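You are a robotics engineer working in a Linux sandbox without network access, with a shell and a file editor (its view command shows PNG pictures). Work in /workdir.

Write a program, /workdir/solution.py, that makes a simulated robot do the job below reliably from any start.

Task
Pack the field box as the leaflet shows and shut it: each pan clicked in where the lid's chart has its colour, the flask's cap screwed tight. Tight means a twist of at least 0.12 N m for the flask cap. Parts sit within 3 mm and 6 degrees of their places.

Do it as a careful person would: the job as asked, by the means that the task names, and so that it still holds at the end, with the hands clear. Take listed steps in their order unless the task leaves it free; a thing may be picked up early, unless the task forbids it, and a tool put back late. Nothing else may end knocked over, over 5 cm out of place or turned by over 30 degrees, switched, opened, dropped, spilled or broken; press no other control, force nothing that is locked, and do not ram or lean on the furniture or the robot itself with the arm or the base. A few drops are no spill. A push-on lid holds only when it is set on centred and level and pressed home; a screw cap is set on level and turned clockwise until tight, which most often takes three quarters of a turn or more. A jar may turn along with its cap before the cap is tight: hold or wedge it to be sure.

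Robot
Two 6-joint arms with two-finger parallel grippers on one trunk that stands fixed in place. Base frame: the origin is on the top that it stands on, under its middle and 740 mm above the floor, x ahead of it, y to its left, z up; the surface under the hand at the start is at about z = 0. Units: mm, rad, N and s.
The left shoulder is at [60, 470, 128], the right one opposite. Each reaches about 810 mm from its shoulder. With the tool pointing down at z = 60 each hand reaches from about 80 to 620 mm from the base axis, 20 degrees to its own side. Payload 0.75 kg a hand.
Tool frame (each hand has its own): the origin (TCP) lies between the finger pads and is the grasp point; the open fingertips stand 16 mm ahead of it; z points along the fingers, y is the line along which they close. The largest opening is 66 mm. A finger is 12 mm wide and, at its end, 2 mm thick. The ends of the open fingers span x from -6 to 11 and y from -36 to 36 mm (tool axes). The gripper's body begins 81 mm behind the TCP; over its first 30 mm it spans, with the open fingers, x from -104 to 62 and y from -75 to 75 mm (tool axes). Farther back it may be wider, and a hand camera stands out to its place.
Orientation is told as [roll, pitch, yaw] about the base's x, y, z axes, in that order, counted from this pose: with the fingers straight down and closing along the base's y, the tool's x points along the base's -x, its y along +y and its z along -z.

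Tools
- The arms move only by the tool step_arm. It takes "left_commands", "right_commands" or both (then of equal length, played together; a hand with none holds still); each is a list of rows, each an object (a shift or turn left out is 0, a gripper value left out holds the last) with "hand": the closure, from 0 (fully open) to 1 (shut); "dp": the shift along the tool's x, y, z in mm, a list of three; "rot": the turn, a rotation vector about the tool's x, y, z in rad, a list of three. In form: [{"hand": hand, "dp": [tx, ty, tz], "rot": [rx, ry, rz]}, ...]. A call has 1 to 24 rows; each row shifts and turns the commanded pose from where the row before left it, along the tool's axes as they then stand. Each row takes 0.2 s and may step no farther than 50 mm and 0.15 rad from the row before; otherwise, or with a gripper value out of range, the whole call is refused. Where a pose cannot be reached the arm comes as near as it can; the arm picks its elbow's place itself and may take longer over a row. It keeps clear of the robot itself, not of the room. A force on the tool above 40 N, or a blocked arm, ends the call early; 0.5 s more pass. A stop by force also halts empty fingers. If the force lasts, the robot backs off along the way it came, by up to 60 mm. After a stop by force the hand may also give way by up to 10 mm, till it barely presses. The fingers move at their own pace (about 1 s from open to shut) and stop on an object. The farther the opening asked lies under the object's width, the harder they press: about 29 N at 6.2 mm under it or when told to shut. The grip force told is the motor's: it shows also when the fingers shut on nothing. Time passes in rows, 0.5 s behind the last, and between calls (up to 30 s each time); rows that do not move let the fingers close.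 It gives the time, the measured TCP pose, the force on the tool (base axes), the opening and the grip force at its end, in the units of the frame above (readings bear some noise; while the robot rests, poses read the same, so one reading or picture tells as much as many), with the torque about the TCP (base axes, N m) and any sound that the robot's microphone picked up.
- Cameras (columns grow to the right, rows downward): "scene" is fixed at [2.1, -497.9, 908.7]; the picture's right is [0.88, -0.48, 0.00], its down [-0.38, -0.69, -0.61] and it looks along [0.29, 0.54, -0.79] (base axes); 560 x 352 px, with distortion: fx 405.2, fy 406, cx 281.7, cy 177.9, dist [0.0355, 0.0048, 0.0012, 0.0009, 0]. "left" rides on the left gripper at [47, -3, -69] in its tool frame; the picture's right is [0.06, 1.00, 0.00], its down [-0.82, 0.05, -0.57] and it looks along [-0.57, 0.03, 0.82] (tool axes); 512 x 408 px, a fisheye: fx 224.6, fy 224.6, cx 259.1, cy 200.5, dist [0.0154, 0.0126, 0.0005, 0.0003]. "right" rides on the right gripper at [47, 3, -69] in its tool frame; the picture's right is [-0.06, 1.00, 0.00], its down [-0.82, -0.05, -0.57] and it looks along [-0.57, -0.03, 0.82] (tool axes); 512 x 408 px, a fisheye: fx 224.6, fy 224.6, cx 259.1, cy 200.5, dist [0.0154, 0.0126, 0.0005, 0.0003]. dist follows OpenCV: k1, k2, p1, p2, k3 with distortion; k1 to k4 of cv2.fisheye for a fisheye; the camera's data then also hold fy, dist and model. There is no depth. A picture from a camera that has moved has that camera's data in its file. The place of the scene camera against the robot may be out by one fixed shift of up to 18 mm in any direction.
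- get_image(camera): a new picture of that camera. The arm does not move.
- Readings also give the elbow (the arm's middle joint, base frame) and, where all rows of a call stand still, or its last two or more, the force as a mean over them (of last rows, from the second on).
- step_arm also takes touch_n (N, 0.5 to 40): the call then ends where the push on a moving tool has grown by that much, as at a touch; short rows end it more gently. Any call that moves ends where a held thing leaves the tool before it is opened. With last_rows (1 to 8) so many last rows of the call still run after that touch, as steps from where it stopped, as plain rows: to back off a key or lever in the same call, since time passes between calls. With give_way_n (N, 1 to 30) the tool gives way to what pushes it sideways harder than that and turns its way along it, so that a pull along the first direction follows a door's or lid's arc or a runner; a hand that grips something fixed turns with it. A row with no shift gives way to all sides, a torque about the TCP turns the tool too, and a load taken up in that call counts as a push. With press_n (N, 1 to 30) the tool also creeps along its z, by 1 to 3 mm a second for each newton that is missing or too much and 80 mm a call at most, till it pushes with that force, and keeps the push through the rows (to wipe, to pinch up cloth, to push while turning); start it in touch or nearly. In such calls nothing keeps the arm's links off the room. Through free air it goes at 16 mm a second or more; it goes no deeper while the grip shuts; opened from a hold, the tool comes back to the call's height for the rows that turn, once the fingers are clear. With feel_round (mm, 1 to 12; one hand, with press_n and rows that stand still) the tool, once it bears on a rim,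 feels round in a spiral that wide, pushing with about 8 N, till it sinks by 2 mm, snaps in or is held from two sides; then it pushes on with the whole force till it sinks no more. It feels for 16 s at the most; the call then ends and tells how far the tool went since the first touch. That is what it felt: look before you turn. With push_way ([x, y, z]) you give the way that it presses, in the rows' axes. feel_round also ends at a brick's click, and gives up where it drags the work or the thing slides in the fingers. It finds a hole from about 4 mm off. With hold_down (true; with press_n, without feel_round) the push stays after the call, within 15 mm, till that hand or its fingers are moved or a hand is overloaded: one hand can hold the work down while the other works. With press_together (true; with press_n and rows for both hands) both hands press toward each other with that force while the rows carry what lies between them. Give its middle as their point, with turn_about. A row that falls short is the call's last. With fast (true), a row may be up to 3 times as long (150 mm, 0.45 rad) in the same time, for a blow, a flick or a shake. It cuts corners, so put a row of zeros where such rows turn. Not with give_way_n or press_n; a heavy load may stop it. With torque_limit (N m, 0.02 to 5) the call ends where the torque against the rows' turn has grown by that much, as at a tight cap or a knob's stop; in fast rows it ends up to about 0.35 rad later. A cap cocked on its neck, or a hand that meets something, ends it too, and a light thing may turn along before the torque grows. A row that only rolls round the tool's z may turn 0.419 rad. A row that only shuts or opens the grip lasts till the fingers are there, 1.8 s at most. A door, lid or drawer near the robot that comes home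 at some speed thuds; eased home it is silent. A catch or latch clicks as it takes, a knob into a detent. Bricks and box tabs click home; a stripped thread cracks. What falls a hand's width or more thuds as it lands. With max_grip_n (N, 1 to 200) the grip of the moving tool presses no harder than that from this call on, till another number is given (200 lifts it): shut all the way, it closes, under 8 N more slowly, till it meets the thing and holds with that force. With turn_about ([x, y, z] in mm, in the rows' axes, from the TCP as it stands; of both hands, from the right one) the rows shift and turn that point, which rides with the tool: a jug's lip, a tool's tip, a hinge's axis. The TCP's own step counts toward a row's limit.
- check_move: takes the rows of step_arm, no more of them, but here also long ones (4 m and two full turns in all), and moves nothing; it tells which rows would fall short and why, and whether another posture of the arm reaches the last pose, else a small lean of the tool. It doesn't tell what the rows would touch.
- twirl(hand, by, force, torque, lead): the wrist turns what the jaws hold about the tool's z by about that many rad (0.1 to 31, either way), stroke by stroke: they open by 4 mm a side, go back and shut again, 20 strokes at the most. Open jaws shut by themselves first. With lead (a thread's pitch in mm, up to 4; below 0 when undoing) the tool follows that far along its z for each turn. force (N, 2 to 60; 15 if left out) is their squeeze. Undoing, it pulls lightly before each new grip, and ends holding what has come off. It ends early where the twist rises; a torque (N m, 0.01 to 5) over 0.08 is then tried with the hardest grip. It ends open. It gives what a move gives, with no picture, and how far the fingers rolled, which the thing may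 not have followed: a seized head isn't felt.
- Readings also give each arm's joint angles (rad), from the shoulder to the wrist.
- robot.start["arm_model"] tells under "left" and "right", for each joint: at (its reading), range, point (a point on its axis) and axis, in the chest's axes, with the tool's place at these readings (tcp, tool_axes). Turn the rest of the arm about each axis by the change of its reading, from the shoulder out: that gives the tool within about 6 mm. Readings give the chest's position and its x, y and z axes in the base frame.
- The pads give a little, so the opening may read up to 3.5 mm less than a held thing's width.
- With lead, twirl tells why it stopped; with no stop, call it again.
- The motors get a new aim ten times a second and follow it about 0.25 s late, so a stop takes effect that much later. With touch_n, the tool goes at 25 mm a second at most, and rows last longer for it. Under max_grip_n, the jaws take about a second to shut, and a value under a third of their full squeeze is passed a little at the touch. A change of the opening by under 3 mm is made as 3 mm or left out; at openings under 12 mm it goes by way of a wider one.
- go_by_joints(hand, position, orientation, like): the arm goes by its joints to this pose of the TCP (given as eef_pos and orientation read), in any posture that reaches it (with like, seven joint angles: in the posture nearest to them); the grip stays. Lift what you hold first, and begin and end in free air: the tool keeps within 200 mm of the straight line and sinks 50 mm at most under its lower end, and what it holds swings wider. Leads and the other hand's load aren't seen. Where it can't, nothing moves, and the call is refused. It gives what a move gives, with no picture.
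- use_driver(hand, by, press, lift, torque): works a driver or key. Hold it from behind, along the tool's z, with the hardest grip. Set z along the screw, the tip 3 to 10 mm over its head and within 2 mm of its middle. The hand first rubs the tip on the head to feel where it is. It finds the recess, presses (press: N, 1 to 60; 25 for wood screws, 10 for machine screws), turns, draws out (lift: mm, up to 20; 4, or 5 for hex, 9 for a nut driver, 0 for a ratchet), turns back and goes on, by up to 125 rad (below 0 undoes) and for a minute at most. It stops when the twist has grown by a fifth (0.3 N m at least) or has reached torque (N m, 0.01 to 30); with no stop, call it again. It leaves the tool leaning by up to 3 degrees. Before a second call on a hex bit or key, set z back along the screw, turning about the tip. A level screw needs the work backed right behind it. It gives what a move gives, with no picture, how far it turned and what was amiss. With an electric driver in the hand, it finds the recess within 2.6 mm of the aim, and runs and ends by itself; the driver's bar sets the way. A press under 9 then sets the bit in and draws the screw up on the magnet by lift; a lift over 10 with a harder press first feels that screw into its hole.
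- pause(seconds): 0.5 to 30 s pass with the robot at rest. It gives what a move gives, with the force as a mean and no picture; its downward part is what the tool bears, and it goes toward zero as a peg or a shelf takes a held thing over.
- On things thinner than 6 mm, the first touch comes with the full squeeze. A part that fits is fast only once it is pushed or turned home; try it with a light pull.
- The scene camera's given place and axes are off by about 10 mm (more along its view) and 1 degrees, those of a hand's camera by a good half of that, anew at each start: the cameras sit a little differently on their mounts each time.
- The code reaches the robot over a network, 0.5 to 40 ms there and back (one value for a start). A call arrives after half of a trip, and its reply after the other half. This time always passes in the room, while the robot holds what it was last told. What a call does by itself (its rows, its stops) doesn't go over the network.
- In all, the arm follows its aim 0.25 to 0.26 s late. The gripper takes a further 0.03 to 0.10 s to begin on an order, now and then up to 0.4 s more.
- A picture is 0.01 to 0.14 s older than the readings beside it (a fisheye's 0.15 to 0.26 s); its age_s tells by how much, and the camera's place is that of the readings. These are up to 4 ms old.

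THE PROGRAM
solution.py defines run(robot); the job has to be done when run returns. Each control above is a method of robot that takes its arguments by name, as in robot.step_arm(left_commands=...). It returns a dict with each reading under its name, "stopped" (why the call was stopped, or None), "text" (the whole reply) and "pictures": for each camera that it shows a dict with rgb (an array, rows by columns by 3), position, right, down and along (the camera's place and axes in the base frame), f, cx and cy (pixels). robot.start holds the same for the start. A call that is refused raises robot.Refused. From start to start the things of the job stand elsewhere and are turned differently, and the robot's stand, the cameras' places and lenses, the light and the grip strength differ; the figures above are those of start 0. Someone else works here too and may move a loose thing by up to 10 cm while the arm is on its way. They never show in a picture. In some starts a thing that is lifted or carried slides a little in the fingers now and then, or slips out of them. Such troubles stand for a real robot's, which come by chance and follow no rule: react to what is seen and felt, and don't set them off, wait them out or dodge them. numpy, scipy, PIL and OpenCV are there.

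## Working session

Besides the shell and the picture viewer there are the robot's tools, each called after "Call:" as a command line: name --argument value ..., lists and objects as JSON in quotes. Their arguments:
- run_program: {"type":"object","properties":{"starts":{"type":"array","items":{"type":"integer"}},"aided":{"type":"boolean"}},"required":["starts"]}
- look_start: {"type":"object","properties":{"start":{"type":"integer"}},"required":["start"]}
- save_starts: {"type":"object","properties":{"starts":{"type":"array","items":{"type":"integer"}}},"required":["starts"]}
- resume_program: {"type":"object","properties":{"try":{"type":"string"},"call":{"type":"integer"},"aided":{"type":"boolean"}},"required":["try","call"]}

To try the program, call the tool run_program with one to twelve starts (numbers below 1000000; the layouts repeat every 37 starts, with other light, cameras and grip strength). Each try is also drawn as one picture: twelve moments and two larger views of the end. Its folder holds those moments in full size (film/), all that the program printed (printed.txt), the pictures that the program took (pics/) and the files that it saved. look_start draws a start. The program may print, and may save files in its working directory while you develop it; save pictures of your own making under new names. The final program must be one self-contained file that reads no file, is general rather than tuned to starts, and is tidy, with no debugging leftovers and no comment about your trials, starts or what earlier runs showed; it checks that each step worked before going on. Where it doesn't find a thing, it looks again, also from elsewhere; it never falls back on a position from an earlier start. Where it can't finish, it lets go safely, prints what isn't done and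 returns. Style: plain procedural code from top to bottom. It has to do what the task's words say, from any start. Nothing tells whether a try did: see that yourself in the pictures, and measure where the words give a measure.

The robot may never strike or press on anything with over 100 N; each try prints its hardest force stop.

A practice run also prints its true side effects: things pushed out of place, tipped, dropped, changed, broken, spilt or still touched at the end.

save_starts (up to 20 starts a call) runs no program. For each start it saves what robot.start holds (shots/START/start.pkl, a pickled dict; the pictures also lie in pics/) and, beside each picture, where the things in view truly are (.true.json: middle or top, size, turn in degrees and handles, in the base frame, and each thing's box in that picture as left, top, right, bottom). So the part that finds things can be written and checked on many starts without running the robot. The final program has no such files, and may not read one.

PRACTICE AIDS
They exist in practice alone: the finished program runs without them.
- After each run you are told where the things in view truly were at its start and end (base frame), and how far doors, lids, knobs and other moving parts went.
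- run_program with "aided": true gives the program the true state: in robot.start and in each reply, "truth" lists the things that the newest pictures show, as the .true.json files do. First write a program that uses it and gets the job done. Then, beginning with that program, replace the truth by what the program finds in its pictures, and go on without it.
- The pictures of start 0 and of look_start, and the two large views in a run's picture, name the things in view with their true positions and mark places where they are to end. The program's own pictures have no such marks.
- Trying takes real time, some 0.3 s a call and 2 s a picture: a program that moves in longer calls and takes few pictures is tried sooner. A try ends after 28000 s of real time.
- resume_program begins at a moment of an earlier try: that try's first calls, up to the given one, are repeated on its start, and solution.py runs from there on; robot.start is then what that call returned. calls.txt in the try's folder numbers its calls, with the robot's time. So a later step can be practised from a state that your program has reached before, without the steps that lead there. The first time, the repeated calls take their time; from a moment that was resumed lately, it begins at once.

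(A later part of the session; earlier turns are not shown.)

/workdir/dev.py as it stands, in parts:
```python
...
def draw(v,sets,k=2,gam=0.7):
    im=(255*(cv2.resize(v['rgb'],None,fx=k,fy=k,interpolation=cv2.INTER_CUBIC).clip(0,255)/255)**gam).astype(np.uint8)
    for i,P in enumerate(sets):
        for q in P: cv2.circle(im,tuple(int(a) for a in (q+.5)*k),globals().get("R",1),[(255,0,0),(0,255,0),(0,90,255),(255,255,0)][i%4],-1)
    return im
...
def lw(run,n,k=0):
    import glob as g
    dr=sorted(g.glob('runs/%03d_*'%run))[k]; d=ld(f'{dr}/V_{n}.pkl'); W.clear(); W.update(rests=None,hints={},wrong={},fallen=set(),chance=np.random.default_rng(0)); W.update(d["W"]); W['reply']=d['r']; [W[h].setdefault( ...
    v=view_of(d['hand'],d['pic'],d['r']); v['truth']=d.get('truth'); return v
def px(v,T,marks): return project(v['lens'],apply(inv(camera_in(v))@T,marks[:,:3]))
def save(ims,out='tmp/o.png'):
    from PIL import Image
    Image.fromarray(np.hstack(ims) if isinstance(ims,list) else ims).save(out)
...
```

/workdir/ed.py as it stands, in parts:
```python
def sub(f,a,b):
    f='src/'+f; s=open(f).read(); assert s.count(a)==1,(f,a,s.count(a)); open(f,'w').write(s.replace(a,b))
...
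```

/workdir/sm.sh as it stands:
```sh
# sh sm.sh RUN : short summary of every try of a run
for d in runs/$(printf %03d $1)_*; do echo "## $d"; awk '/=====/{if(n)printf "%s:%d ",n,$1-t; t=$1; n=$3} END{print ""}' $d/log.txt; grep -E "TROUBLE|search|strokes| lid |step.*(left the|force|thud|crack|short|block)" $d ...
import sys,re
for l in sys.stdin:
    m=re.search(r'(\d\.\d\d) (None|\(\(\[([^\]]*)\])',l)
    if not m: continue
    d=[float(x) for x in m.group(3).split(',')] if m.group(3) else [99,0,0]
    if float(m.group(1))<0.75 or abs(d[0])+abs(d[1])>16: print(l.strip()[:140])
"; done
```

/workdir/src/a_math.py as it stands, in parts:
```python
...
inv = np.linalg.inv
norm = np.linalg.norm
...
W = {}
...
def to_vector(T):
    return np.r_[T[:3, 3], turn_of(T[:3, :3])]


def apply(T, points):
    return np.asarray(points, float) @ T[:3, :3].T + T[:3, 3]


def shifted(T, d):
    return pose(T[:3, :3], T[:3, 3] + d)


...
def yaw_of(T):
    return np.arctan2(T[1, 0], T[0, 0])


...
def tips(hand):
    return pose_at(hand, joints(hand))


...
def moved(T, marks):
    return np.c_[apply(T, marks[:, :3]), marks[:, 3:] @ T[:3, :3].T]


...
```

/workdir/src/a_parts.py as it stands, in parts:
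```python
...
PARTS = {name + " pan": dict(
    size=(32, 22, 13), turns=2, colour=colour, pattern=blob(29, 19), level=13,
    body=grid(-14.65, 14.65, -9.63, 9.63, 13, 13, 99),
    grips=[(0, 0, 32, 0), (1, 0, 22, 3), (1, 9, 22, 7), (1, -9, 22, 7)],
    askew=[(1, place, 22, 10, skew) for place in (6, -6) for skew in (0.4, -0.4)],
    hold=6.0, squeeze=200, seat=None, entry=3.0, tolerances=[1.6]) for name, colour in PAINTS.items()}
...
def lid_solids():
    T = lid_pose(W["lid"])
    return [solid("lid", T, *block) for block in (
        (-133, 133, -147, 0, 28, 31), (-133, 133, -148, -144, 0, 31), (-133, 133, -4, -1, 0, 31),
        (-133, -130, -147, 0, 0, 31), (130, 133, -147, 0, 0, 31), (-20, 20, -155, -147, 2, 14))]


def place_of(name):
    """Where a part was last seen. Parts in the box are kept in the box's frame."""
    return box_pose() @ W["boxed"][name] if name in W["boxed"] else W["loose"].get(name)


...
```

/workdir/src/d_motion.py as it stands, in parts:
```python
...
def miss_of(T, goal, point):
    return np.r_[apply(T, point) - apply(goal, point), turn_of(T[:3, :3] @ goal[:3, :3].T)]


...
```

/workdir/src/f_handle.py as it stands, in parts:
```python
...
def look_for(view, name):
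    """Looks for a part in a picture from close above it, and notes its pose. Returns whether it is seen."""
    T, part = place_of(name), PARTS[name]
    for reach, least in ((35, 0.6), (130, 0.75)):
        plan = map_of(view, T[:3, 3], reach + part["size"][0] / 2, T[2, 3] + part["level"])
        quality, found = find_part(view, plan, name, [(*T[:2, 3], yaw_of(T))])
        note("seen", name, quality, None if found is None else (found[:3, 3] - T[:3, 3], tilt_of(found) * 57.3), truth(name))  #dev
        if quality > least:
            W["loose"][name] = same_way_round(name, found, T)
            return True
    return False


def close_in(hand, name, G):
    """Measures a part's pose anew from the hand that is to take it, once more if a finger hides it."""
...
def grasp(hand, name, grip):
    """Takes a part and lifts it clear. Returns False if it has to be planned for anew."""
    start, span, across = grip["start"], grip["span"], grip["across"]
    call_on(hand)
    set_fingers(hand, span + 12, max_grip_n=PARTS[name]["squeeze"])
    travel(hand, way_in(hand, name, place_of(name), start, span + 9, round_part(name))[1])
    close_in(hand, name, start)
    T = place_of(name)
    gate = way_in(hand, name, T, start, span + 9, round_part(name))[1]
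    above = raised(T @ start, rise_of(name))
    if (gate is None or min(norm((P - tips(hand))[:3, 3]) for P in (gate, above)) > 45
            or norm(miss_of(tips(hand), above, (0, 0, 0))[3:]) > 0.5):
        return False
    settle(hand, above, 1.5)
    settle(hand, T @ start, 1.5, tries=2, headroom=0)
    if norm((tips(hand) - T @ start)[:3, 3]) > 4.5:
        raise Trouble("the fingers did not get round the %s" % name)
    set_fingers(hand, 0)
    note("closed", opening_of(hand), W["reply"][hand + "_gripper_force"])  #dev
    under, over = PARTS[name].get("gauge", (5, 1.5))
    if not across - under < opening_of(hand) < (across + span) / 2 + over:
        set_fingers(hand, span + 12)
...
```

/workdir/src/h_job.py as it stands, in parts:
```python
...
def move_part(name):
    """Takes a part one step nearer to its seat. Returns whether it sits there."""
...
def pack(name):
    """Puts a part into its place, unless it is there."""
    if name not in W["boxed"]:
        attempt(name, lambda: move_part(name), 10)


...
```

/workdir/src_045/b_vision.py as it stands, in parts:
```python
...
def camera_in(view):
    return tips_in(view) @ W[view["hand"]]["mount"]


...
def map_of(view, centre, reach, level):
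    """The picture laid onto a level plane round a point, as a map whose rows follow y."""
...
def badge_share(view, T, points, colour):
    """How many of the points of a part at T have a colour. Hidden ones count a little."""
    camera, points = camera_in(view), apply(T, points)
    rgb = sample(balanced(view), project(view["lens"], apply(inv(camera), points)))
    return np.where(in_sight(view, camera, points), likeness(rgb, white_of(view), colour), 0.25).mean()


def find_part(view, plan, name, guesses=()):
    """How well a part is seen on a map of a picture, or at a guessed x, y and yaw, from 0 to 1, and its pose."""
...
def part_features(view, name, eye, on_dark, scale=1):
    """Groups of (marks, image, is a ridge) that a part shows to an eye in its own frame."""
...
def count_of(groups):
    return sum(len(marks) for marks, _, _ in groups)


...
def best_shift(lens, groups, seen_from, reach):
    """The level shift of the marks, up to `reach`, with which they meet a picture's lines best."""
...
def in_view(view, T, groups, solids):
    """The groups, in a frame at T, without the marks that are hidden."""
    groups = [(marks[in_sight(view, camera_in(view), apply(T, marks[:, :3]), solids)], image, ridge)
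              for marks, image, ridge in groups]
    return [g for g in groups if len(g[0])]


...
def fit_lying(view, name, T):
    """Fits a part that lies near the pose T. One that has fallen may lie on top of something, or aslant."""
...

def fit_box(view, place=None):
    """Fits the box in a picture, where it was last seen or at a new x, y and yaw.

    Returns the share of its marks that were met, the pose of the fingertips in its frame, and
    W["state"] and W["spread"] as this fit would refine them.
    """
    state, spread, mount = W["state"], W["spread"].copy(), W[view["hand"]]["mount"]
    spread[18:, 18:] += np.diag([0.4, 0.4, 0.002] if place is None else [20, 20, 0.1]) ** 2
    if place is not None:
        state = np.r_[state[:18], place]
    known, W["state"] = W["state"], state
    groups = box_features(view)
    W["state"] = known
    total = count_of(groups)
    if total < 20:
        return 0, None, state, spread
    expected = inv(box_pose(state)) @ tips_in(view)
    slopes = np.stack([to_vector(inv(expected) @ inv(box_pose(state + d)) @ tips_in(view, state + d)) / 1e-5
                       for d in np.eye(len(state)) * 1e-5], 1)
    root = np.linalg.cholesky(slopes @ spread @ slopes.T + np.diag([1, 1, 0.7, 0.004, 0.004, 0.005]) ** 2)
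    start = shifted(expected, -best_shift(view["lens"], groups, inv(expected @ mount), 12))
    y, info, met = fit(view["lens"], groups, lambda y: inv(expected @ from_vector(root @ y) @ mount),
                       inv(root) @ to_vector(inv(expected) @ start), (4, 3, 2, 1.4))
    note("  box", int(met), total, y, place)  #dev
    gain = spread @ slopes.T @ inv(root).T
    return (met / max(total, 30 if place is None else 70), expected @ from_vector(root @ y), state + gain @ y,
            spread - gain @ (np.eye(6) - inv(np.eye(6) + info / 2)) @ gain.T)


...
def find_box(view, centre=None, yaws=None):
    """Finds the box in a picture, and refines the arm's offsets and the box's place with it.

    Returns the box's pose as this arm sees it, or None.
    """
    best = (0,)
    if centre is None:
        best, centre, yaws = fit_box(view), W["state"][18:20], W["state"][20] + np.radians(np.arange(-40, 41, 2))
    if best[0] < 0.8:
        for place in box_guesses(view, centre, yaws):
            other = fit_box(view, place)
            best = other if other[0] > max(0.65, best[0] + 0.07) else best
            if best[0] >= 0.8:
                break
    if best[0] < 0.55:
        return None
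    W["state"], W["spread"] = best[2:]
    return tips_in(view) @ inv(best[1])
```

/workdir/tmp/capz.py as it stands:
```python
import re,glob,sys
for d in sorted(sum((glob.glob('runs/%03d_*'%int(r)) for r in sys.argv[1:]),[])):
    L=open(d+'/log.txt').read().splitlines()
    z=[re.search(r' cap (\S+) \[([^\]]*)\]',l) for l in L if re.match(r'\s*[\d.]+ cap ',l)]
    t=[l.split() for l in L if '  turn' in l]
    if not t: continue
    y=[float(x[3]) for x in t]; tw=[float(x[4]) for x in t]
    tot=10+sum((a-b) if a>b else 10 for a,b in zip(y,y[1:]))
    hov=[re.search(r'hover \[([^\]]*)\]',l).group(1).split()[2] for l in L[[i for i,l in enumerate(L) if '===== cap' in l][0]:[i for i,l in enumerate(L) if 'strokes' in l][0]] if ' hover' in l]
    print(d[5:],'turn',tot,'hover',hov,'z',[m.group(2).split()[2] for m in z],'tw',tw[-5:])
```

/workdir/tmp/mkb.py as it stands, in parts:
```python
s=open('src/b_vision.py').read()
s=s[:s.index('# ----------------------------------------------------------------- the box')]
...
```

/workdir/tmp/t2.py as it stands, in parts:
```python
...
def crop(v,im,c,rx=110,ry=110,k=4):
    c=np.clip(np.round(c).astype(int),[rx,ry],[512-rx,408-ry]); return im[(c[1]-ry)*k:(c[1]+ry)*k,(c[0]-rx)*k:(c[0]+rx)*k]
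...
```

```bash
cd /workdir; cp -r src src_047; sh sm.sh 47 | head -70; python3 tmp/capz.py 47; cat > tmp/ends.py <<'E'
import sys,glob
from PIL import Image
ims=[Image.open(f).crop((0,600,640,1000)).resize((480,300)) for f in sorted(glob.glob('runs/%03d_*/film.png'%int(sys.argv[1])))]
o=Image.new('RGB',(480*3,300*((len(ims)+2)//3)))
for i,m in enumerate(ims): o.paste(m,(480*(i%3),300*(i//3)))
o.save('tmp/o.png')
E
python3 tmp/ends.py 47
```

```text
## runs/047_start16
lemon:31 tangerine:42 vermilion:32 opera:36 mauve:37 azure:37 lagoon:31 leaf:30 earth:30 black:29 flask:45 cap:199 sponge:42 tube:49 brush:103 eraser:33 insert:38 
 90.4 search earth brown pan 0.99 [428.15 441.38 3.9 0. 0. 2.45] ([434.0, 444.0, 11.0], -87.0, 0, [4.0, 17.0], ([-140.05, -402.13, 11. ]))
 553.0 strokes ((5.791091467984785), 'right', (0.0)) [420. 410. 400. 390. 380. 370. 360. 350. 340. 330. 320. 310.]
 992.4 lid 1.97 ['heard: click']
830.1 seen brush 0.58 (([-0.18, -1.49, -0.32]), (0.0)) ([95.0, -149.0, 6.0], 46.0, 6, [0.0, 12.0], ([180.48, 205.73, 6. ]))
830.1 seen brush 0.58 (([-0.18, -1.49, -0.32]), (0.0)) ([95.0, -149.0, 6.0], 46.0, 6, [0.0, 12.0], ([180.48, 205.73, 6. ]))
833.5 seen brush 0.61 (([-0.49, -1.32, -0.25]), (0.0)) ([95.0, -149.0, 6.0], 46.0, 6, [0.0, 12.0], ([180.48, 205.73, 6. ]))
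## runs/047_start19
lemon:62 tangerine:36 vermilion:46 opera:39 mauve:39 azure:34 lagoon:50 leaf:28 earth:39 black:25 flask:48 cap:181 sponge:35 tube:38 brush:47 eraser:45 insert:46 
 525.7 strokes ((4.848102157373019), 'right', (0.17453292519943295)) [210. 200. 190. 180. 170. 160. 150. 140. 130. 120. 110. 100. 90. 80.]
 913.8 lid 0.09 ['heard: click']
## runs/047_start20
lemon:62 tangerine:41 vermilion:36 opera:35 mauve:35 azure:41 lagoon:35 leaf:34 earth:38 black:33 flask:38 cap:170 sponge:40 tube:38 brush:37 eraser:35 insert:48 
 525.7 strokes ((5.19625883967521), 'right', (0.0)) [510. 500. 490. 480. 470. 460. 450. 440. 430. 420. 410. 400.]
 893.2 lid 0.21 ['heard: click']
458.7 seen flask 0.93 (([-18.79, 11.98, -0.53]), (0.0)) ([431.0, -139.0, 18.0], -91.0, 0, [4.0, 31.0], ([219.16, 164.85, 18. ]))
749.9 seen brush 0.81 (([-8.93, 7.75, -0.68]), (0.0)) ([259.0, -210.0, 18.0], -91.0, 5, [12.0, 23.0], ([296.2 , -8.83, 18. ]))
## runs/047_start21
lemon:64 tangerine:31 vermilion:24 opera:37 mauve:35 azure:47 lagoon:35 leaf:50 earth:47 black:34 flask:37 cap:164 sponge:40 tube:47 brush:46 eraser:54 insert:40 
 325.2 TROUBLE leaf green pan the fingers did not close on the leaf green pan as they should
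 332.4 search leaf green pan 0.97 [368.83 275.51 3.91 0. 0. 33.25] ([360.0, 281.0, 11.0], -56.0, 0, [4.0, 17.0], ([-253.61, 84.42, 11. ]))
 515.8 strokes ((5.605777591646682), 'right', (0.0)) [530. 520. 510. 500. 490. 480. 470. 460. 450. 440. 430.]
 914.8 lid 1.04 ['heard: click']
319.3 seen leaf green pan 0.96 (([ 19.88, -32.72, -0.1 ]), (0.0)) ([376.0, 292.0, 11.0], -83.0, 0, [4.0, 17.0], ([-263.17, 101.32, 11. ]))
## runs/047_start22
lemon:65 tangerine:32 vermilion:53 opera:35 mauve:33 azure:30 lagoon:32 leaf:32 earth:33 black:63 flask:42 cap:179 sponge:41 tube:45 brush:38 eraser:40 insert:43 
 540.8 strokes ((5.487387871658734), 'right', (0.17453292519943295)) [520. 510. 500. 490. 480. 470. 460. 450. 440. 430. 420. 410.]
 922.9 lid 1.33 ['heard: click']
328.9 seen leaf green pan 0.93 (([-32.66, 46.26, 0.11]), (0.0)) ([299.0, 463.0, 11.0], -74.0, 0, [4.0, 17.0], ([-394.98, -56.52, 11. ]))
331.3 seen leaf green pan 0.98 (([-18.5 , 26.62, -0.02]), (0.0)) ([299.0, 463.0, 11.0], -74.0, 0, [4.0, 17.0], ([-394.98, -56.52, 11. ]))
047_start16 turn 545.0 hover ['13.18', '5.42', '13.99', '5.15', '13.38', '5.84', '13.27', '1.99'] z ['1.04', '1.41', '0.97', '1.15', '1.23', '1.31', '1.29'] tw [0.01, 0.07, 0.09, 0.26, 0.25]
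047_start19 turn 540.0 hover ['12.98', '1.59'] z ['1.63', '1.66', '1.5', '1.43', '1.14', '1.35', '1.83'] tw [0.04, 0.02, 0.12, 0.11, 0.23]
047_start20 turn 545.0 hover ['12.06', '1.66'] z ['0.45', '1.3', '1.42', '1.35', '1.36', '1.31', '1.14'] tw [0.11, 0.09, 0.21, 0.21, 0.31]
047_start21 turn 540.0 hover ['11.94', '0.92'] z ['1.15', '0.77', '1.3', '1.13', '1.26', '0.9', '0.7', '1.25'] tw [0.03, 0.08, 0.1, 0.18, 0.23]
047_start22 turn 530.0 hover ['11.96', '1.16'] z ['1.35', '1.23', '1.19', '0.93', '1.15', '1.2', '1.49'] tw [0.05, 0.07, 0.04, 0.19, 0.21]
```

View /workdir/tmp/o.png

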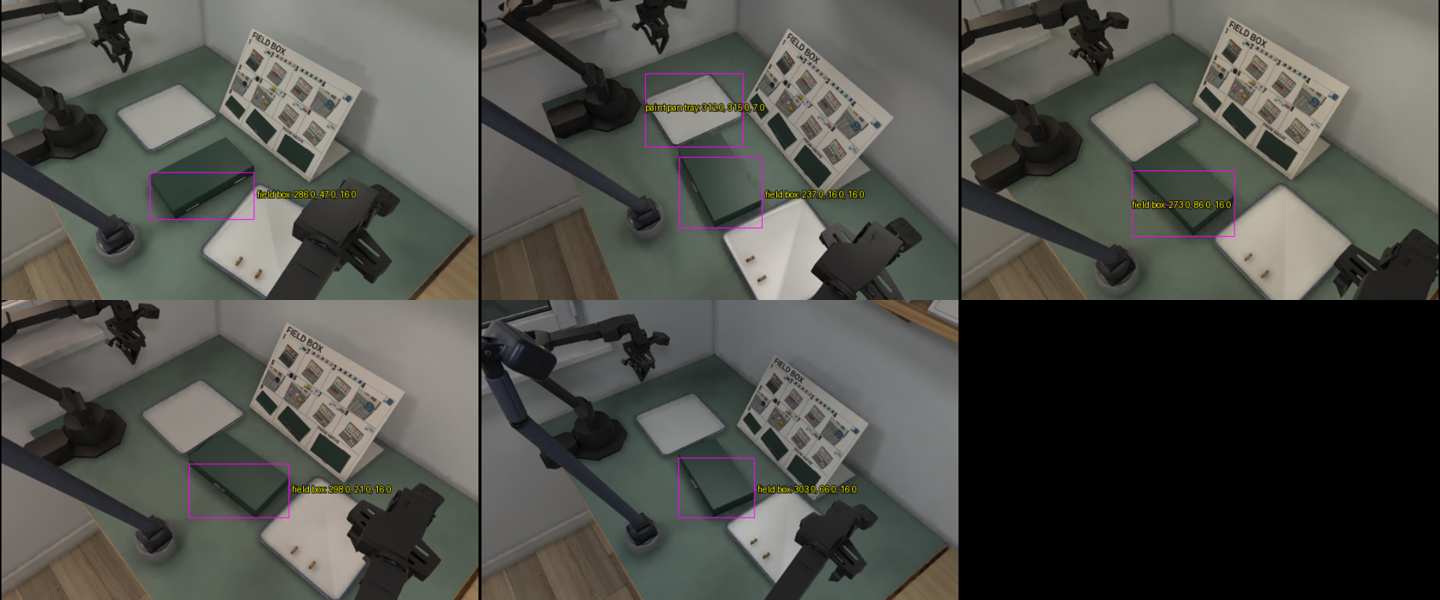

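```bash
cd /workdir && awk '$1<70' runs/047_start20/log.txt | grep -vE "path" | sed -e 's/array//g; s/np.float64//g; s/  */ /g' | cut -c1-900; grep -E " look | seen " runs/047_start16/log.txt | awk '$1>800 && $1<840' | cut -c1-100
```

```text
 1.8 look 0 left [211.5 296.61 207.1 ]
 3.6 look 1 left [361.22 312.03 210.1 ]
 9.0 look 2 right [ 210.46 -296.19 209.8 ]
 10.8 look 3 right [ 359.67 -312.8 209.6 ]
 17.4 look 4 left [246.12 28.46 211.9 ]
 17.4 box 273 276 [-0.05 -0.41 0.04 -1.54 0.29 -0.81] ((253.75), (80.0), (4.71238898038469))
 22.9 look 5 left [233.5 160.59 183.87]
 22.9 box 235 236 [ 0.36 0.51 -0.17 -0.19 -0.47 -0.02] None
 22.9 chart [1. 1. 1. 1. 0. 1. 1. 1. 1. 0.] [0 1 2 3 4 5 6 7 8 9]
 27.1 look 6 left [231.55 18.78 187.95]
 27.1 box 191 197 [-0.39 0.14 0.23 0.85 -0.49 -0.11] None
 27.1 chart [1. 1. 1. 1. 0. 1. 1. 1. 1. 1.] [0 1 2 3 4 5 6 7 8 9]
 29.9 look 7 left [204.47 91.39 181.79]
 29.9 box 303 309 [-0.48 -0.14 0.05 0.45 -0.09 0.21] None
 29.9 chart [1. 1. 1. 1. 0. 1. 1. 1. 1. 1.] [0 1 2 3 4 5 6 7 8 9]
 33.6 look 8 left [204.69 140.54 184.54]
 33.6 box 213 219 [-0.88 -0.59 0.07 0.2 -0.45 0.16] None
 33.6 chart [1. 1. 1. 1. 0. 1. 1. 1. 1. 1.] [0 1 2 3 4 5 6 7 8 9]
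 40.0 look 9 left [202.22 38.82 187.28]
 40.0 box 270 274 [-0.53 0.93 0.28 -0.72 -0.53 0.17] None
 40.0 chart [1. 1. 1. 1. 1. 1. 1. 1. 1. 1.] [0 1 2 3 4 5 6 7 8 9]
 48.0 look 10 right [239.51 15.64 182. ]
 48.0 box 81 330 [ 0.13 -0.09 0.05 -0.5 0.7 0.1 ] None
 48.0 box 312 314 [ 0.26 -0.27 -0.25 -1.07 -0.62 0.19] ((286.69910846432816), (70.21778745550199), (4.58991319257853))
 50.2 look 11 right [216.26 23.45 184.47]
 50.2 box 288 290 [-1.36 0.03 0.31 -0.53 0.68 0.08] None
 50.2 survey [ -0.01 0. 0. 0.07 -0. 0.01 -2.31 0.04 0.2 -0.01 -0. -0. 0.05 -0.02 -0.02 0.53 -0.96 -0.02 280.36 81.76 4.6 ] {'lemon pan': (1.0, ([265.41, 282.18, 3.92])), 'tangerine pan': (0.98, ([348.2 , 338.83, 3.95])), 'vermilion pan': (0.97, ([240.2 , 397.48, 3.87])), 'opera pan': (1.0, ([431.25, 395.62, 3.97])), 'mauve pan': (0.98, ([347.13, 450.65, 3.9 ])), 'azure pan': (0.99, ([348.75, 282.94, 3.93])), 'lagoon pan': (0.97, ([263.31, 449.35, 3.88])), 'leaf green pan': (0.95, ([347.56, 394.45, 3.86])), 'earth brown pan': (0.81, ([430.92, 451.8 , 3.94])), 'black pan': (0.8, ([148.03, 328.73, -0.2 ])), 'flask': (0.75, ([ 449.97, -143.09, 3.77])), 'cap': (1.0, ([ 440.54, -218.53, 4.01])), 'sponge': (0.96, ([ 432.74, -293.43, 3.66])), 'tube': (1.0, ([433.24, 284.29, 3.99])), 'brush': (0.93, ([ 268.48, -213.7 , 12.24])), 'eraser': (0.98, ([432.61, 339.96, 3.83])), 'insert': (0.88, ([ 345.
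 50.2 ===== lemon pan
 50.2 plan lemon pan 0.64 0.64 ('left', 2) [ 0. 3.45 6.09 2.13 -2.13 0.19] None
 830.1 look 103 left [  53.5  -186.06   49.4 ]
 830.1 seen brush 0.58 (array([-0.18, -1.49, -0.32]), np.float64(0.0)) ([95.0, -149.0, 6.0], 46.0, 6
 830.1 seen brush 0.58 (array([-0.18, -1.49, -0.32]), np.float64(0.0)) ([95.0, -149.0, 6.0], 46.0, 6
 833.5 look 104 left [  56.96 -185.52   16.41]
 833.5 seen brush 0.61 (array([-0.49, -1.32, -0.25]), np.float64(0.0)) ([95.0, -149.0, 6.0], 46.0, 6
```

```bash
cd /workdir && for d in runs/04[4-7]_*; do echo "$d $(grep -E '  box .*\(np' $d/log.txt | awk '{printf "%s:%s/%s ", $1,$3,$4}' | cut -c1-200)"; done; cat > tmp/t.py <<'E'
exec(open('dev.py').read())
ims=[]
for n in (103,104):
    v=lw(47,n,0); T=place_of('brush')
    T2,share=fit_lying(v,'brush',T); print(share,badge_share(v,T2,*PARTS['brush']['badge']))
    g=part_features(v,'brush',apply(inv(T2),camera_in(v)[:3,3]),True)
    g2=in_view(v,T2,g,lid_solids()); print(count_of(g),count_of(g2))
    plan=map_of(v,T[:3,3],100,14); print(find_part(v,plan,'brush',[(*T[:2,3],yaw_of(T))])[0])
    ims.append(draw(v,[px(v,T2,x[0]) for x in g2],k=1.5 and 2))
save([cv2.resize(i,None,fx=.75,fy=.75,interpolation=cv2.INTER_AREA) for i in ims])
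E
python3 tmp/t.py
```

```text
runs/044_start17 17.0:316/321 34.7:334/334 740.5:6/123 
runs/044_start2 17.1:292/295 35.2:327/327 677.1:85/110 689.9:11/117 696.0:20/160 
runs/044_start27 20.9:346/349 40.0:285/286 750.8:8/145 856.8:10/142 869.3:13/112 882.5:19/135 
runs/044_start4 21.6:253/260 599.2:8/129 840.6:10/110 850.4:37/52 
runs/045_start10 20.5:294/303 964.1:10/131 1030.5:32/77 
runs/045_start18 17.1:256/256 1617.0:27/244 1621.6:193/271 1626.7:42/204 1630.6:188/269 1633.7:219/290 1637.1:47/206 1641.1:187/270 1644.7:216/285 1648.6:27/184 1652.7:186/271 1656.0:215/282 1659.8:56/200 1663.5:191/2
runs/045_start23 20.6:290/295 
runs/045_start3 20.9:279/286 896.5:7/129 906.0:13/129 939.4:17/120 
runs/045_start6 17.4:298/304 36.6:339/340 855.4:8/144 867.9:6/114 
runs/045_start8 17.1:284/291 815.6:7/116 
runs/046_start12 20.6:294/300 728.5:80/102 735.4:61/77 745.8:17/149 
runs/046_start14 17.7:292/296 499.7:14/178 509.5:18/177 
runs/046_start18 17.4:256/258 1056.4:10/136 1071.3:12/120 
runs/046_start5 20.1:301/304 65.2:273/276 825.8:19/172 1191.9:1/78 1201.9:40/93 
runs/047_start16 17.9:285/288 755.3:32/124 890.3:13/116 
runs/047_start19 17.2:264/270 36.8:326/327 768.4:16/135 826.2:10/113 863.9:38/77 
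runs/047_start20 17.4:273/276 48.0:312/314 828.9:14/130 
runs/047_start21 17.2:329/334 812.0:10/119 823.8:13/107 
runs/047_start22 20.2:288/295 39.4:289/289 
0.808641975308642 0.25
81 50
0.5806100737533452
0.8580246913580247 0.25
81 58
0.6148797282098252
```

View /workdir/tmp/o.png

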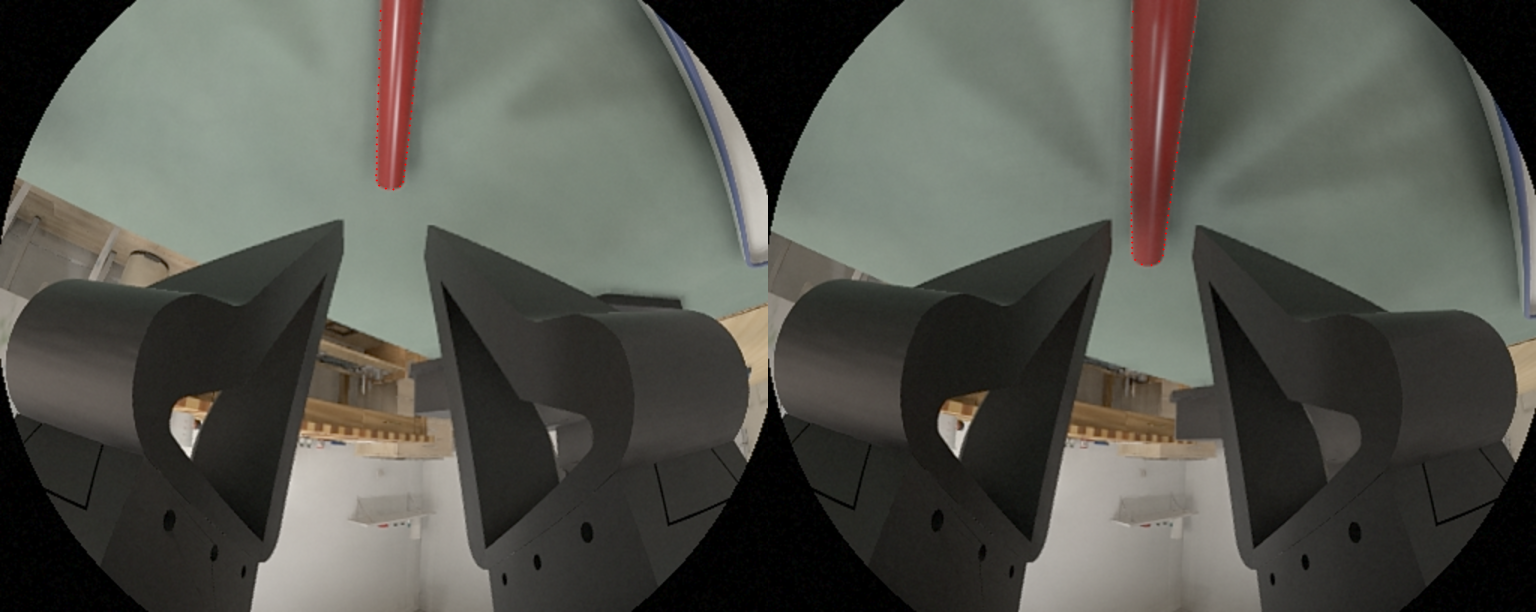

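```bash
cd /workdir && cat > tmp/e.py <<'E'
from ed import *
sub('f_handle.py','''        if quality > least:
''','''        if found is not None and quality + 0.1 * (norm((found - T)[:2, 3]) < 6) > least:
''')
sub('f_handle.py','''    close_in(hand, name, start)
    T = place_of(name)
''','''    expected = place_of(name)
    close_in(hand, name, start)
    T = place_of(name)
''')
sub('f_handle.py','''    if (gate is None or min(norm((P - tips(hand))[:3, 3]) for P in (gate, above)) > 45
            or norm(miss_of(tips(hand), above, (0, 0, 0))[3:]) > 0.5):
        return False
''','''    if (gate is None or norm((T - expected)[:2, 3]) > 15 or norm(miss_of(tips(hand), above, (0, 0, 0))[3:]) > 0.4
            or min(norm((P - tips(hand))[:3, 3]) for P in (gate, above)) > 45):
        return False
''')
sub('h_job.py','lambda: move_part(name), 10)','lambda: move_part(name), 14)')
sub('b_vision.py','''def fit_box(view, place=None):
    """Fits the box in a picture, where it was last seen or at a new x, y and yaw.

''','''def fit_box(view, place=None, start=None):
    """Fits the box in a picture, where it was last seen or at a new x, y and yaw.

    `start` is a pose of the fingertips in its frame, which has to be likely without the box having moved.
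''')
sub('b_vision.py','''    start = shifted(expected, -best_shift(view["lens"], groups, inv(expected @ mount), 12))
''','''    if start is None:
        start = shifted(expected, -best_shift(view["lens"], groups, inv(expected @ mount), 12))
    elif norm(inv(root) @ to_vector(inv(expected) @ start)) > 4.5:
        return 0, None, state, spread
''')
sub('b_vision.py','''    best = (0,)
    if centre is None:
''','''    best, known = (0,), centre is None
    if known:
''')
sub('b_vision.py','''            if best[0] >= 0.8:
                break
''','''            if best[0] >= 0.8:
                unmoved = fit_box(view, start=best[1]) if known else best
                best = unmoved if unmoved[0] >= 0.8 else best
                break
''')
E
python3 tmp/e.py; cat > tmp/t.py <<'E'
exec(open('dev.py').read())
for run,k,n in ((47,2,10),(47,1,None),(47,4,None),(44,0,None),(45,4,None)):
    d=sorted(glob.glob('runs/%03d_*'%run))[k]
    n=[int(l.split()[2]) for l in open(d+'/log.txt') if ' look ' in l and 'right' in l][2]
    v=lw(run,n,k); print(d,W['state'][18:]); find_box(v); print(W['state'][9:])
    v2=lw(run,n+1,k); s=W['state']
    v=lw(run,n,k); find_box(v); find_box(v2); print(W['state'][9:])
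    last=max(int(f.split('_')[-1][:-4]) for f in glob.glob(d+'/V_*.pkl')); lw(run,last,k); print('final',W['state'][9:])
E
python3 tmp/t.py
```

```text
runs/047_start20 [274.2   88.97   4.69]
  box 81 330 [ 0.13 -0.09  0.05 -0.5   0.7   0.1 ] None
  box 312 314 [ 0.26 -0.27 -0.25 -1.07 -0.62  0.19] (np.float64(286.69910846432816), np.float64(70.21778745550199), np.float64(4.58991319257853))
  box 306 330 [-0.38  0.2  -0.21 -0.94 -0.34 -1.79] None
[  0.    -0.    -0.     0.04  -0.02  -0.08   1.06  -2.08  -0.09 267.98  88.07   4.68]
  box 81 330 [ 0.13 -0.09  0.05 -0.5   0.7   0.1 ] None
  box 312 314 [ 0.26 -0.27 -0.25 -1.07 -0.62  0.19] (np.float64(286.69910846432816), np.float64(70.21778745550199), np.float64(4.58991319257853))
  box 306 330 [-0.38  0.2  -0.21 -0.94 -0.34 -1.79] None
  box 287 289 [-0.52 -0.25  0.25 -0.51  0.63  0.08] None
[  0.    -0.    -0.     0.05  -0.02  -0.08   1.09  -1.46  -0.05 268.15  87.55   4.68]
final [ -0.01  -0.    -0.     0.04  -0.01  -0.1    0.8   -0.74   0.53 273.62  90.04   4.71]
runs/047_start19 [234.87  16.75   4.63]
  box 111 335 [ 0.1   0.57 -0.13  0.34  0.01 -0.37] None
  box 326 327 [-0.06 -0.13 -0.23 -0.31  0.49 -0.13] (np.float64(243.62429756530653), np.float64(19.254080667661228), np.float64(4.565078933153871))
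  box 329 335 [ 0.32 -0.16 -0.3  -0.38  0.18 -1.52] None
[  0.01  -0.01   0.     0.01   0.02  -0.06   0.5   -2.13   0.12 229.53  16.89   4.62]
  box 111 335 [ 0.1   0.57 -0.13  0.34  0.01 -0.37] None
  box 326 327 [-0.06 -0.13 -0.23 -0.31  0.49 -0.13] (np.float64(243.62429756530653), np.float64(19.254080667661228), np.float64(4.565078933153871))
  box 329 335 [ 0.32 -0.16 -0.3  -0.38  0.18 -1.52] None
  box 329 333 [ 0.1  -0.42  0.62  0.29 -0.38 -0.18] None
[  0.    -0.    -0.     0.01   0.01  -0.08   0.37  -2.27   0.23 231.78  17.91   4.63]
final [ -0.01  -0.    -0.     0.01   0.02  -0.09  -0.27  -0.91   0.08 236.59  14.89   4.63]
runs/047_start22 [304.5   61.28   4.55]
  box 121 334 [-0.15 -0.5  -0.16 -0.88  0.97 -0.07] None
  box 289 289 [-0.04  0.46 -0.03  1.78  0.21 -0.45] (np.float64(285.7496958227563), np.float64(68.77702723378295), np.float64(4.553016954788347))
  box 334 334 [-0.1  -0.32  0.    1.61  0.34 -0.22] None
[  0.01   0.    -0.    -0.08   0.01  -0.01  -0.79   1.52   0.08 305.16  59.58   4.55]
  box 121 334 [-0.15 -0.5  -0.16 -0.88  0.97 -0.07] None
  box 289 289 [-0.04  0.46 -0.03  1.78  0.21 -0.45] (np.float64(285.7496958227563), np.float64(68.77702723378295), np.float64(4.553016954788347))
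  box 334 334 [-0.1  -0.32  0.    1.61  0.34 -0.22] None
  box 302 304 [ 0.15  0.01  0.75 -0.22  0.5  -0.14] None
[  0.01   0.    -0.    -0.08   0.01  -0.01  -0.8    1.3    0.1  305.05  59.73   4.55]
final [  0.02   0.01  -0.01  -0.08   0.01   0.    -0.84   0.63   0.32 305.    62.89   4.57]
runs/044_start17 [296.63  25.23   4.72]
  box 220 343 [ 0.64 -0.11 -0.33 -1.32  0.64 -0.34] None
  box 334 334 [-0.26 -0.36 -0.19 -1.34  1.15  0.04] (np.float64(312.8800293014198), np.float64(35.23435196989759), np.float64(4.71626989003917))
  box 339 343 [ 0.62 -0.15 -0.29 -1.43  0.63 -0.38] None
[ -0.01  -0.01   0.     0.05   0.04  -0.02   1.32  -1.9    0.27 292.94  25.87   4.71]
  box 220 343 [ 0.64 -0.11 -0.33 -1.32  0.64 -0.34] None
  box 334 334 [-0.26 -0.36 -0.19 -1.34  1.15  0.04] (np.float64(312.8800293014198), np.float64(35.23435196989759), np.float64(4.71626989003917))
  box 339 343 [ 0.62 -0.15 -0.29 -1.43  0.63 -0.38] None
  box 330 334 [ 0.29  0.38  0.4  -0.85 -0.03 -0.13] None
[ -0.01  -0.    -0.     0.06   0.04  -0.01   1.32  -2.91   0.32 292.1   26.31   4.7 ]
final [ -0.01  -0.     0.     0.06   0.03  -0.     1.03  -2.6    1.09 297.79  27.7    4.71]
runs/045_start6 [245.64  16.21   4.7 ]
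  box 78 323 [-0.78  0.14  0.6   1.32 -0.25  0.14] None
  box 339 340 [-0.05  0.39  0.13  1.46  0.01 -0.13] (np.float64(225.64436464003063), np.float64(19.95692204785113), np.float64(4.596356234008237))
  box 322 323 [-0.38 -0.8   0.17  0.94  0.18 -1.67] None
[  0.01   0.     0.    -0.06  -0.    -0.07   0.94  -0.15  -0.06 238.73  13.75   4.68]
  box 78 323 [-0.78  0.14  0.6   1.32 -0.25  0.14] None
  box 339 340 [-0.05  0.39  0.13  1.46  0.01 -0.13] (np.float64(225.64436464003063), np.float64(19.95692204785113), np.float64(4.596356234008237))
  box 322 323 [-0.38 -0.8   0.17  0.94  0.18 -1.67] None
  box 332 333 [ 0.1  -0.15  0.44 -0.29 -0.55  0.08] None
[  0.01   0.01  -0.    -0.06  -0.01  -0.08   0.86  -0.6    0.02 239.51  14.5    4.68]
final [  0.     0.01  -0.    -0.06  -0.    -0.08   0.05   1.25   0.28 244.82  20.35   4.68]
```

```bash
cd /workdir && cat > fin.sh <<'E'
# final build: no dev lines, no devlog
cat src/[a-h]_*.py | grep -v '#dev$' > solution.py
E
sh fin.sh; python3 -m pyflakes solution.py 2>&1 | head; awk 'length>120{print FILENAME": "FNR": "length}' src/*.py | while read f n l; do f=${f%:}; n=${n%:}; sed -n ${n}p $f | grep -v '#dev$' | sed "s|^|$f:$n: |"; done; python3 - <<'E'
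import ast,re
s=open('solution.py').read(); t=ast.parse(s)
names=[n.name for n in t.body if isinstance(n,(ast.FunctionDef,ast.ClassDef))]
for n in t.body:
    if isinstance(n,ast.Assign):
        names+=[x.id for g in n.targets for x in ast.walk(g) if isinstance(x,ast.Name)]
print([n for n in names if len(re.findall(r'\b'+n+r'\b',s))<2])
import builtins
defined=set(names)|set(dir(builtins))|{a.asname or a.name for n in t.body if isinstance(n,(ast.Import,ast.ImportFrom)) for a in n.names}
for f in t.body:
    if isinstance(f,ast.FunctionDef):
        st={x.id for x in ast.walk(f) if isinstance(x,ast.Name) and isinstance(x.ctx,ast.Store)}|{a.arg for x in ast.walk(f) if isinstance(x,ast.arguments) for a in x.args+([x.kwarg] if x.kwarg else [])+([x.vararg] if x.vararg else [])}|{x.name for x in ast.walk(f) if isinstance(x,(ast.FunctionDef,ast.ExceptHandler))}
        ld={x.id for x in ast.walk(f) if isinstance(x,ast.Name) and isinstance(x.ctx,ast.Load)}
        if ld-st-defined: print('undefined',f.name,ld-st-defined)
        un=st-ld-{f.name,'_',None}
        if un: print('unused',f.name,un)
        sh=(st-{f.name})&set(names)
        if sh: print('shadows',f.name,sh)
print(len(s.splitlines()))
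E
```

```text
python3.13: No module named pyflakes
src/a_parts.py:64: WELL_ENDS = np.vstack([along((x + 20 * s, -21 * s, 11), (x + 20 * s, 21 * s, 11), 7) for x in (-44, 0, 44) for s in (1, -1)])
src/a_parts.py:121:               (BLACK, (grid(26, 34, -3, 3), np.vstack([grid(-25, 2, -6, 6), grid(25, 35, 9, 14), grid(25, 35, -14, -9)])))],
src/a_parts.py:125:         hold=2.5, squeeze=5, gauge=(5, 3), seat=flat(56.05, 26.6, PI / 2, FLOOR), entry=6.5, tolerances=[1.2, 1.5, 2.2]),
src/b_vision.py:226:         if score > 0.5 and all(np.hypot(x - a, y - b) > 10 or abs(wrap(yaw - c, period)) > 0.45 for _, a, b, c in tried):
src/b_vision.py:374:             others += in_view(view, box, [(marks, contrast_image(view, PARTS[name]["colour"]), False)], solids + covers(name))
src/c_plan.py:14: HAND_BODY = np.vstack([shell(-20, 20, -76, 76, -113, -88), grid(-20, 20, -76, 76, -88, -88, 8), shell(38, 62, -16, 16, -108, -80),
src/c_plan.py:206:             take = way_in(hand, name, T, grip["start"], grip["span"] + 9, solids)[0] + W["failed"].get((name, hand, index), 0)
src/c_plan.py:207:             put = best_seat(hand, name, grip["G"], grip["across"], T @ grip["G"], solids)[0] if grip["cost"] < 7 else np.inf
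src/c_plan.py:250:         return [q for a, b in zip(stops, stops[1:]) if abs(a - b).max() > 1e-3 for q in between(hand, a, b, stride) + [b]]
src/c_plan.py:265:             bends = W["chance"].normal(size=(3, 6)) * [0.1, 0.1, 0.15, 0.1, 0.15, 0.4] * (W["chance"].random((3, 1)) < 0.6)
src/e_survey.py:111:         views[hand] = [look_from(hand, x, SIDE[hand] * 310, turn=SIDE[hand] * turn) for x, turn in ((200, 0.85), (360, 0.5))]
src/f_handle.py:76:             other = fit_part(view, name, tips_in(view) @ shifted(H, shift), [6, 0.8, 5, 0.02, 0.25, 0.04], (6, 3, 1.5), True)
src/f_handle.py:99:     ways, again = itertools.tee((*way_in(hand, name, spot, inv(H), W[hand]["across"] + 9, solids), spot) for spot in spots)
['tilt_of', 'run']
shadows silhouette {'sides'}
shadows finger_marks {'lines'}
shadows step {'lines'}
unused aim_at {'name'}
2120
```

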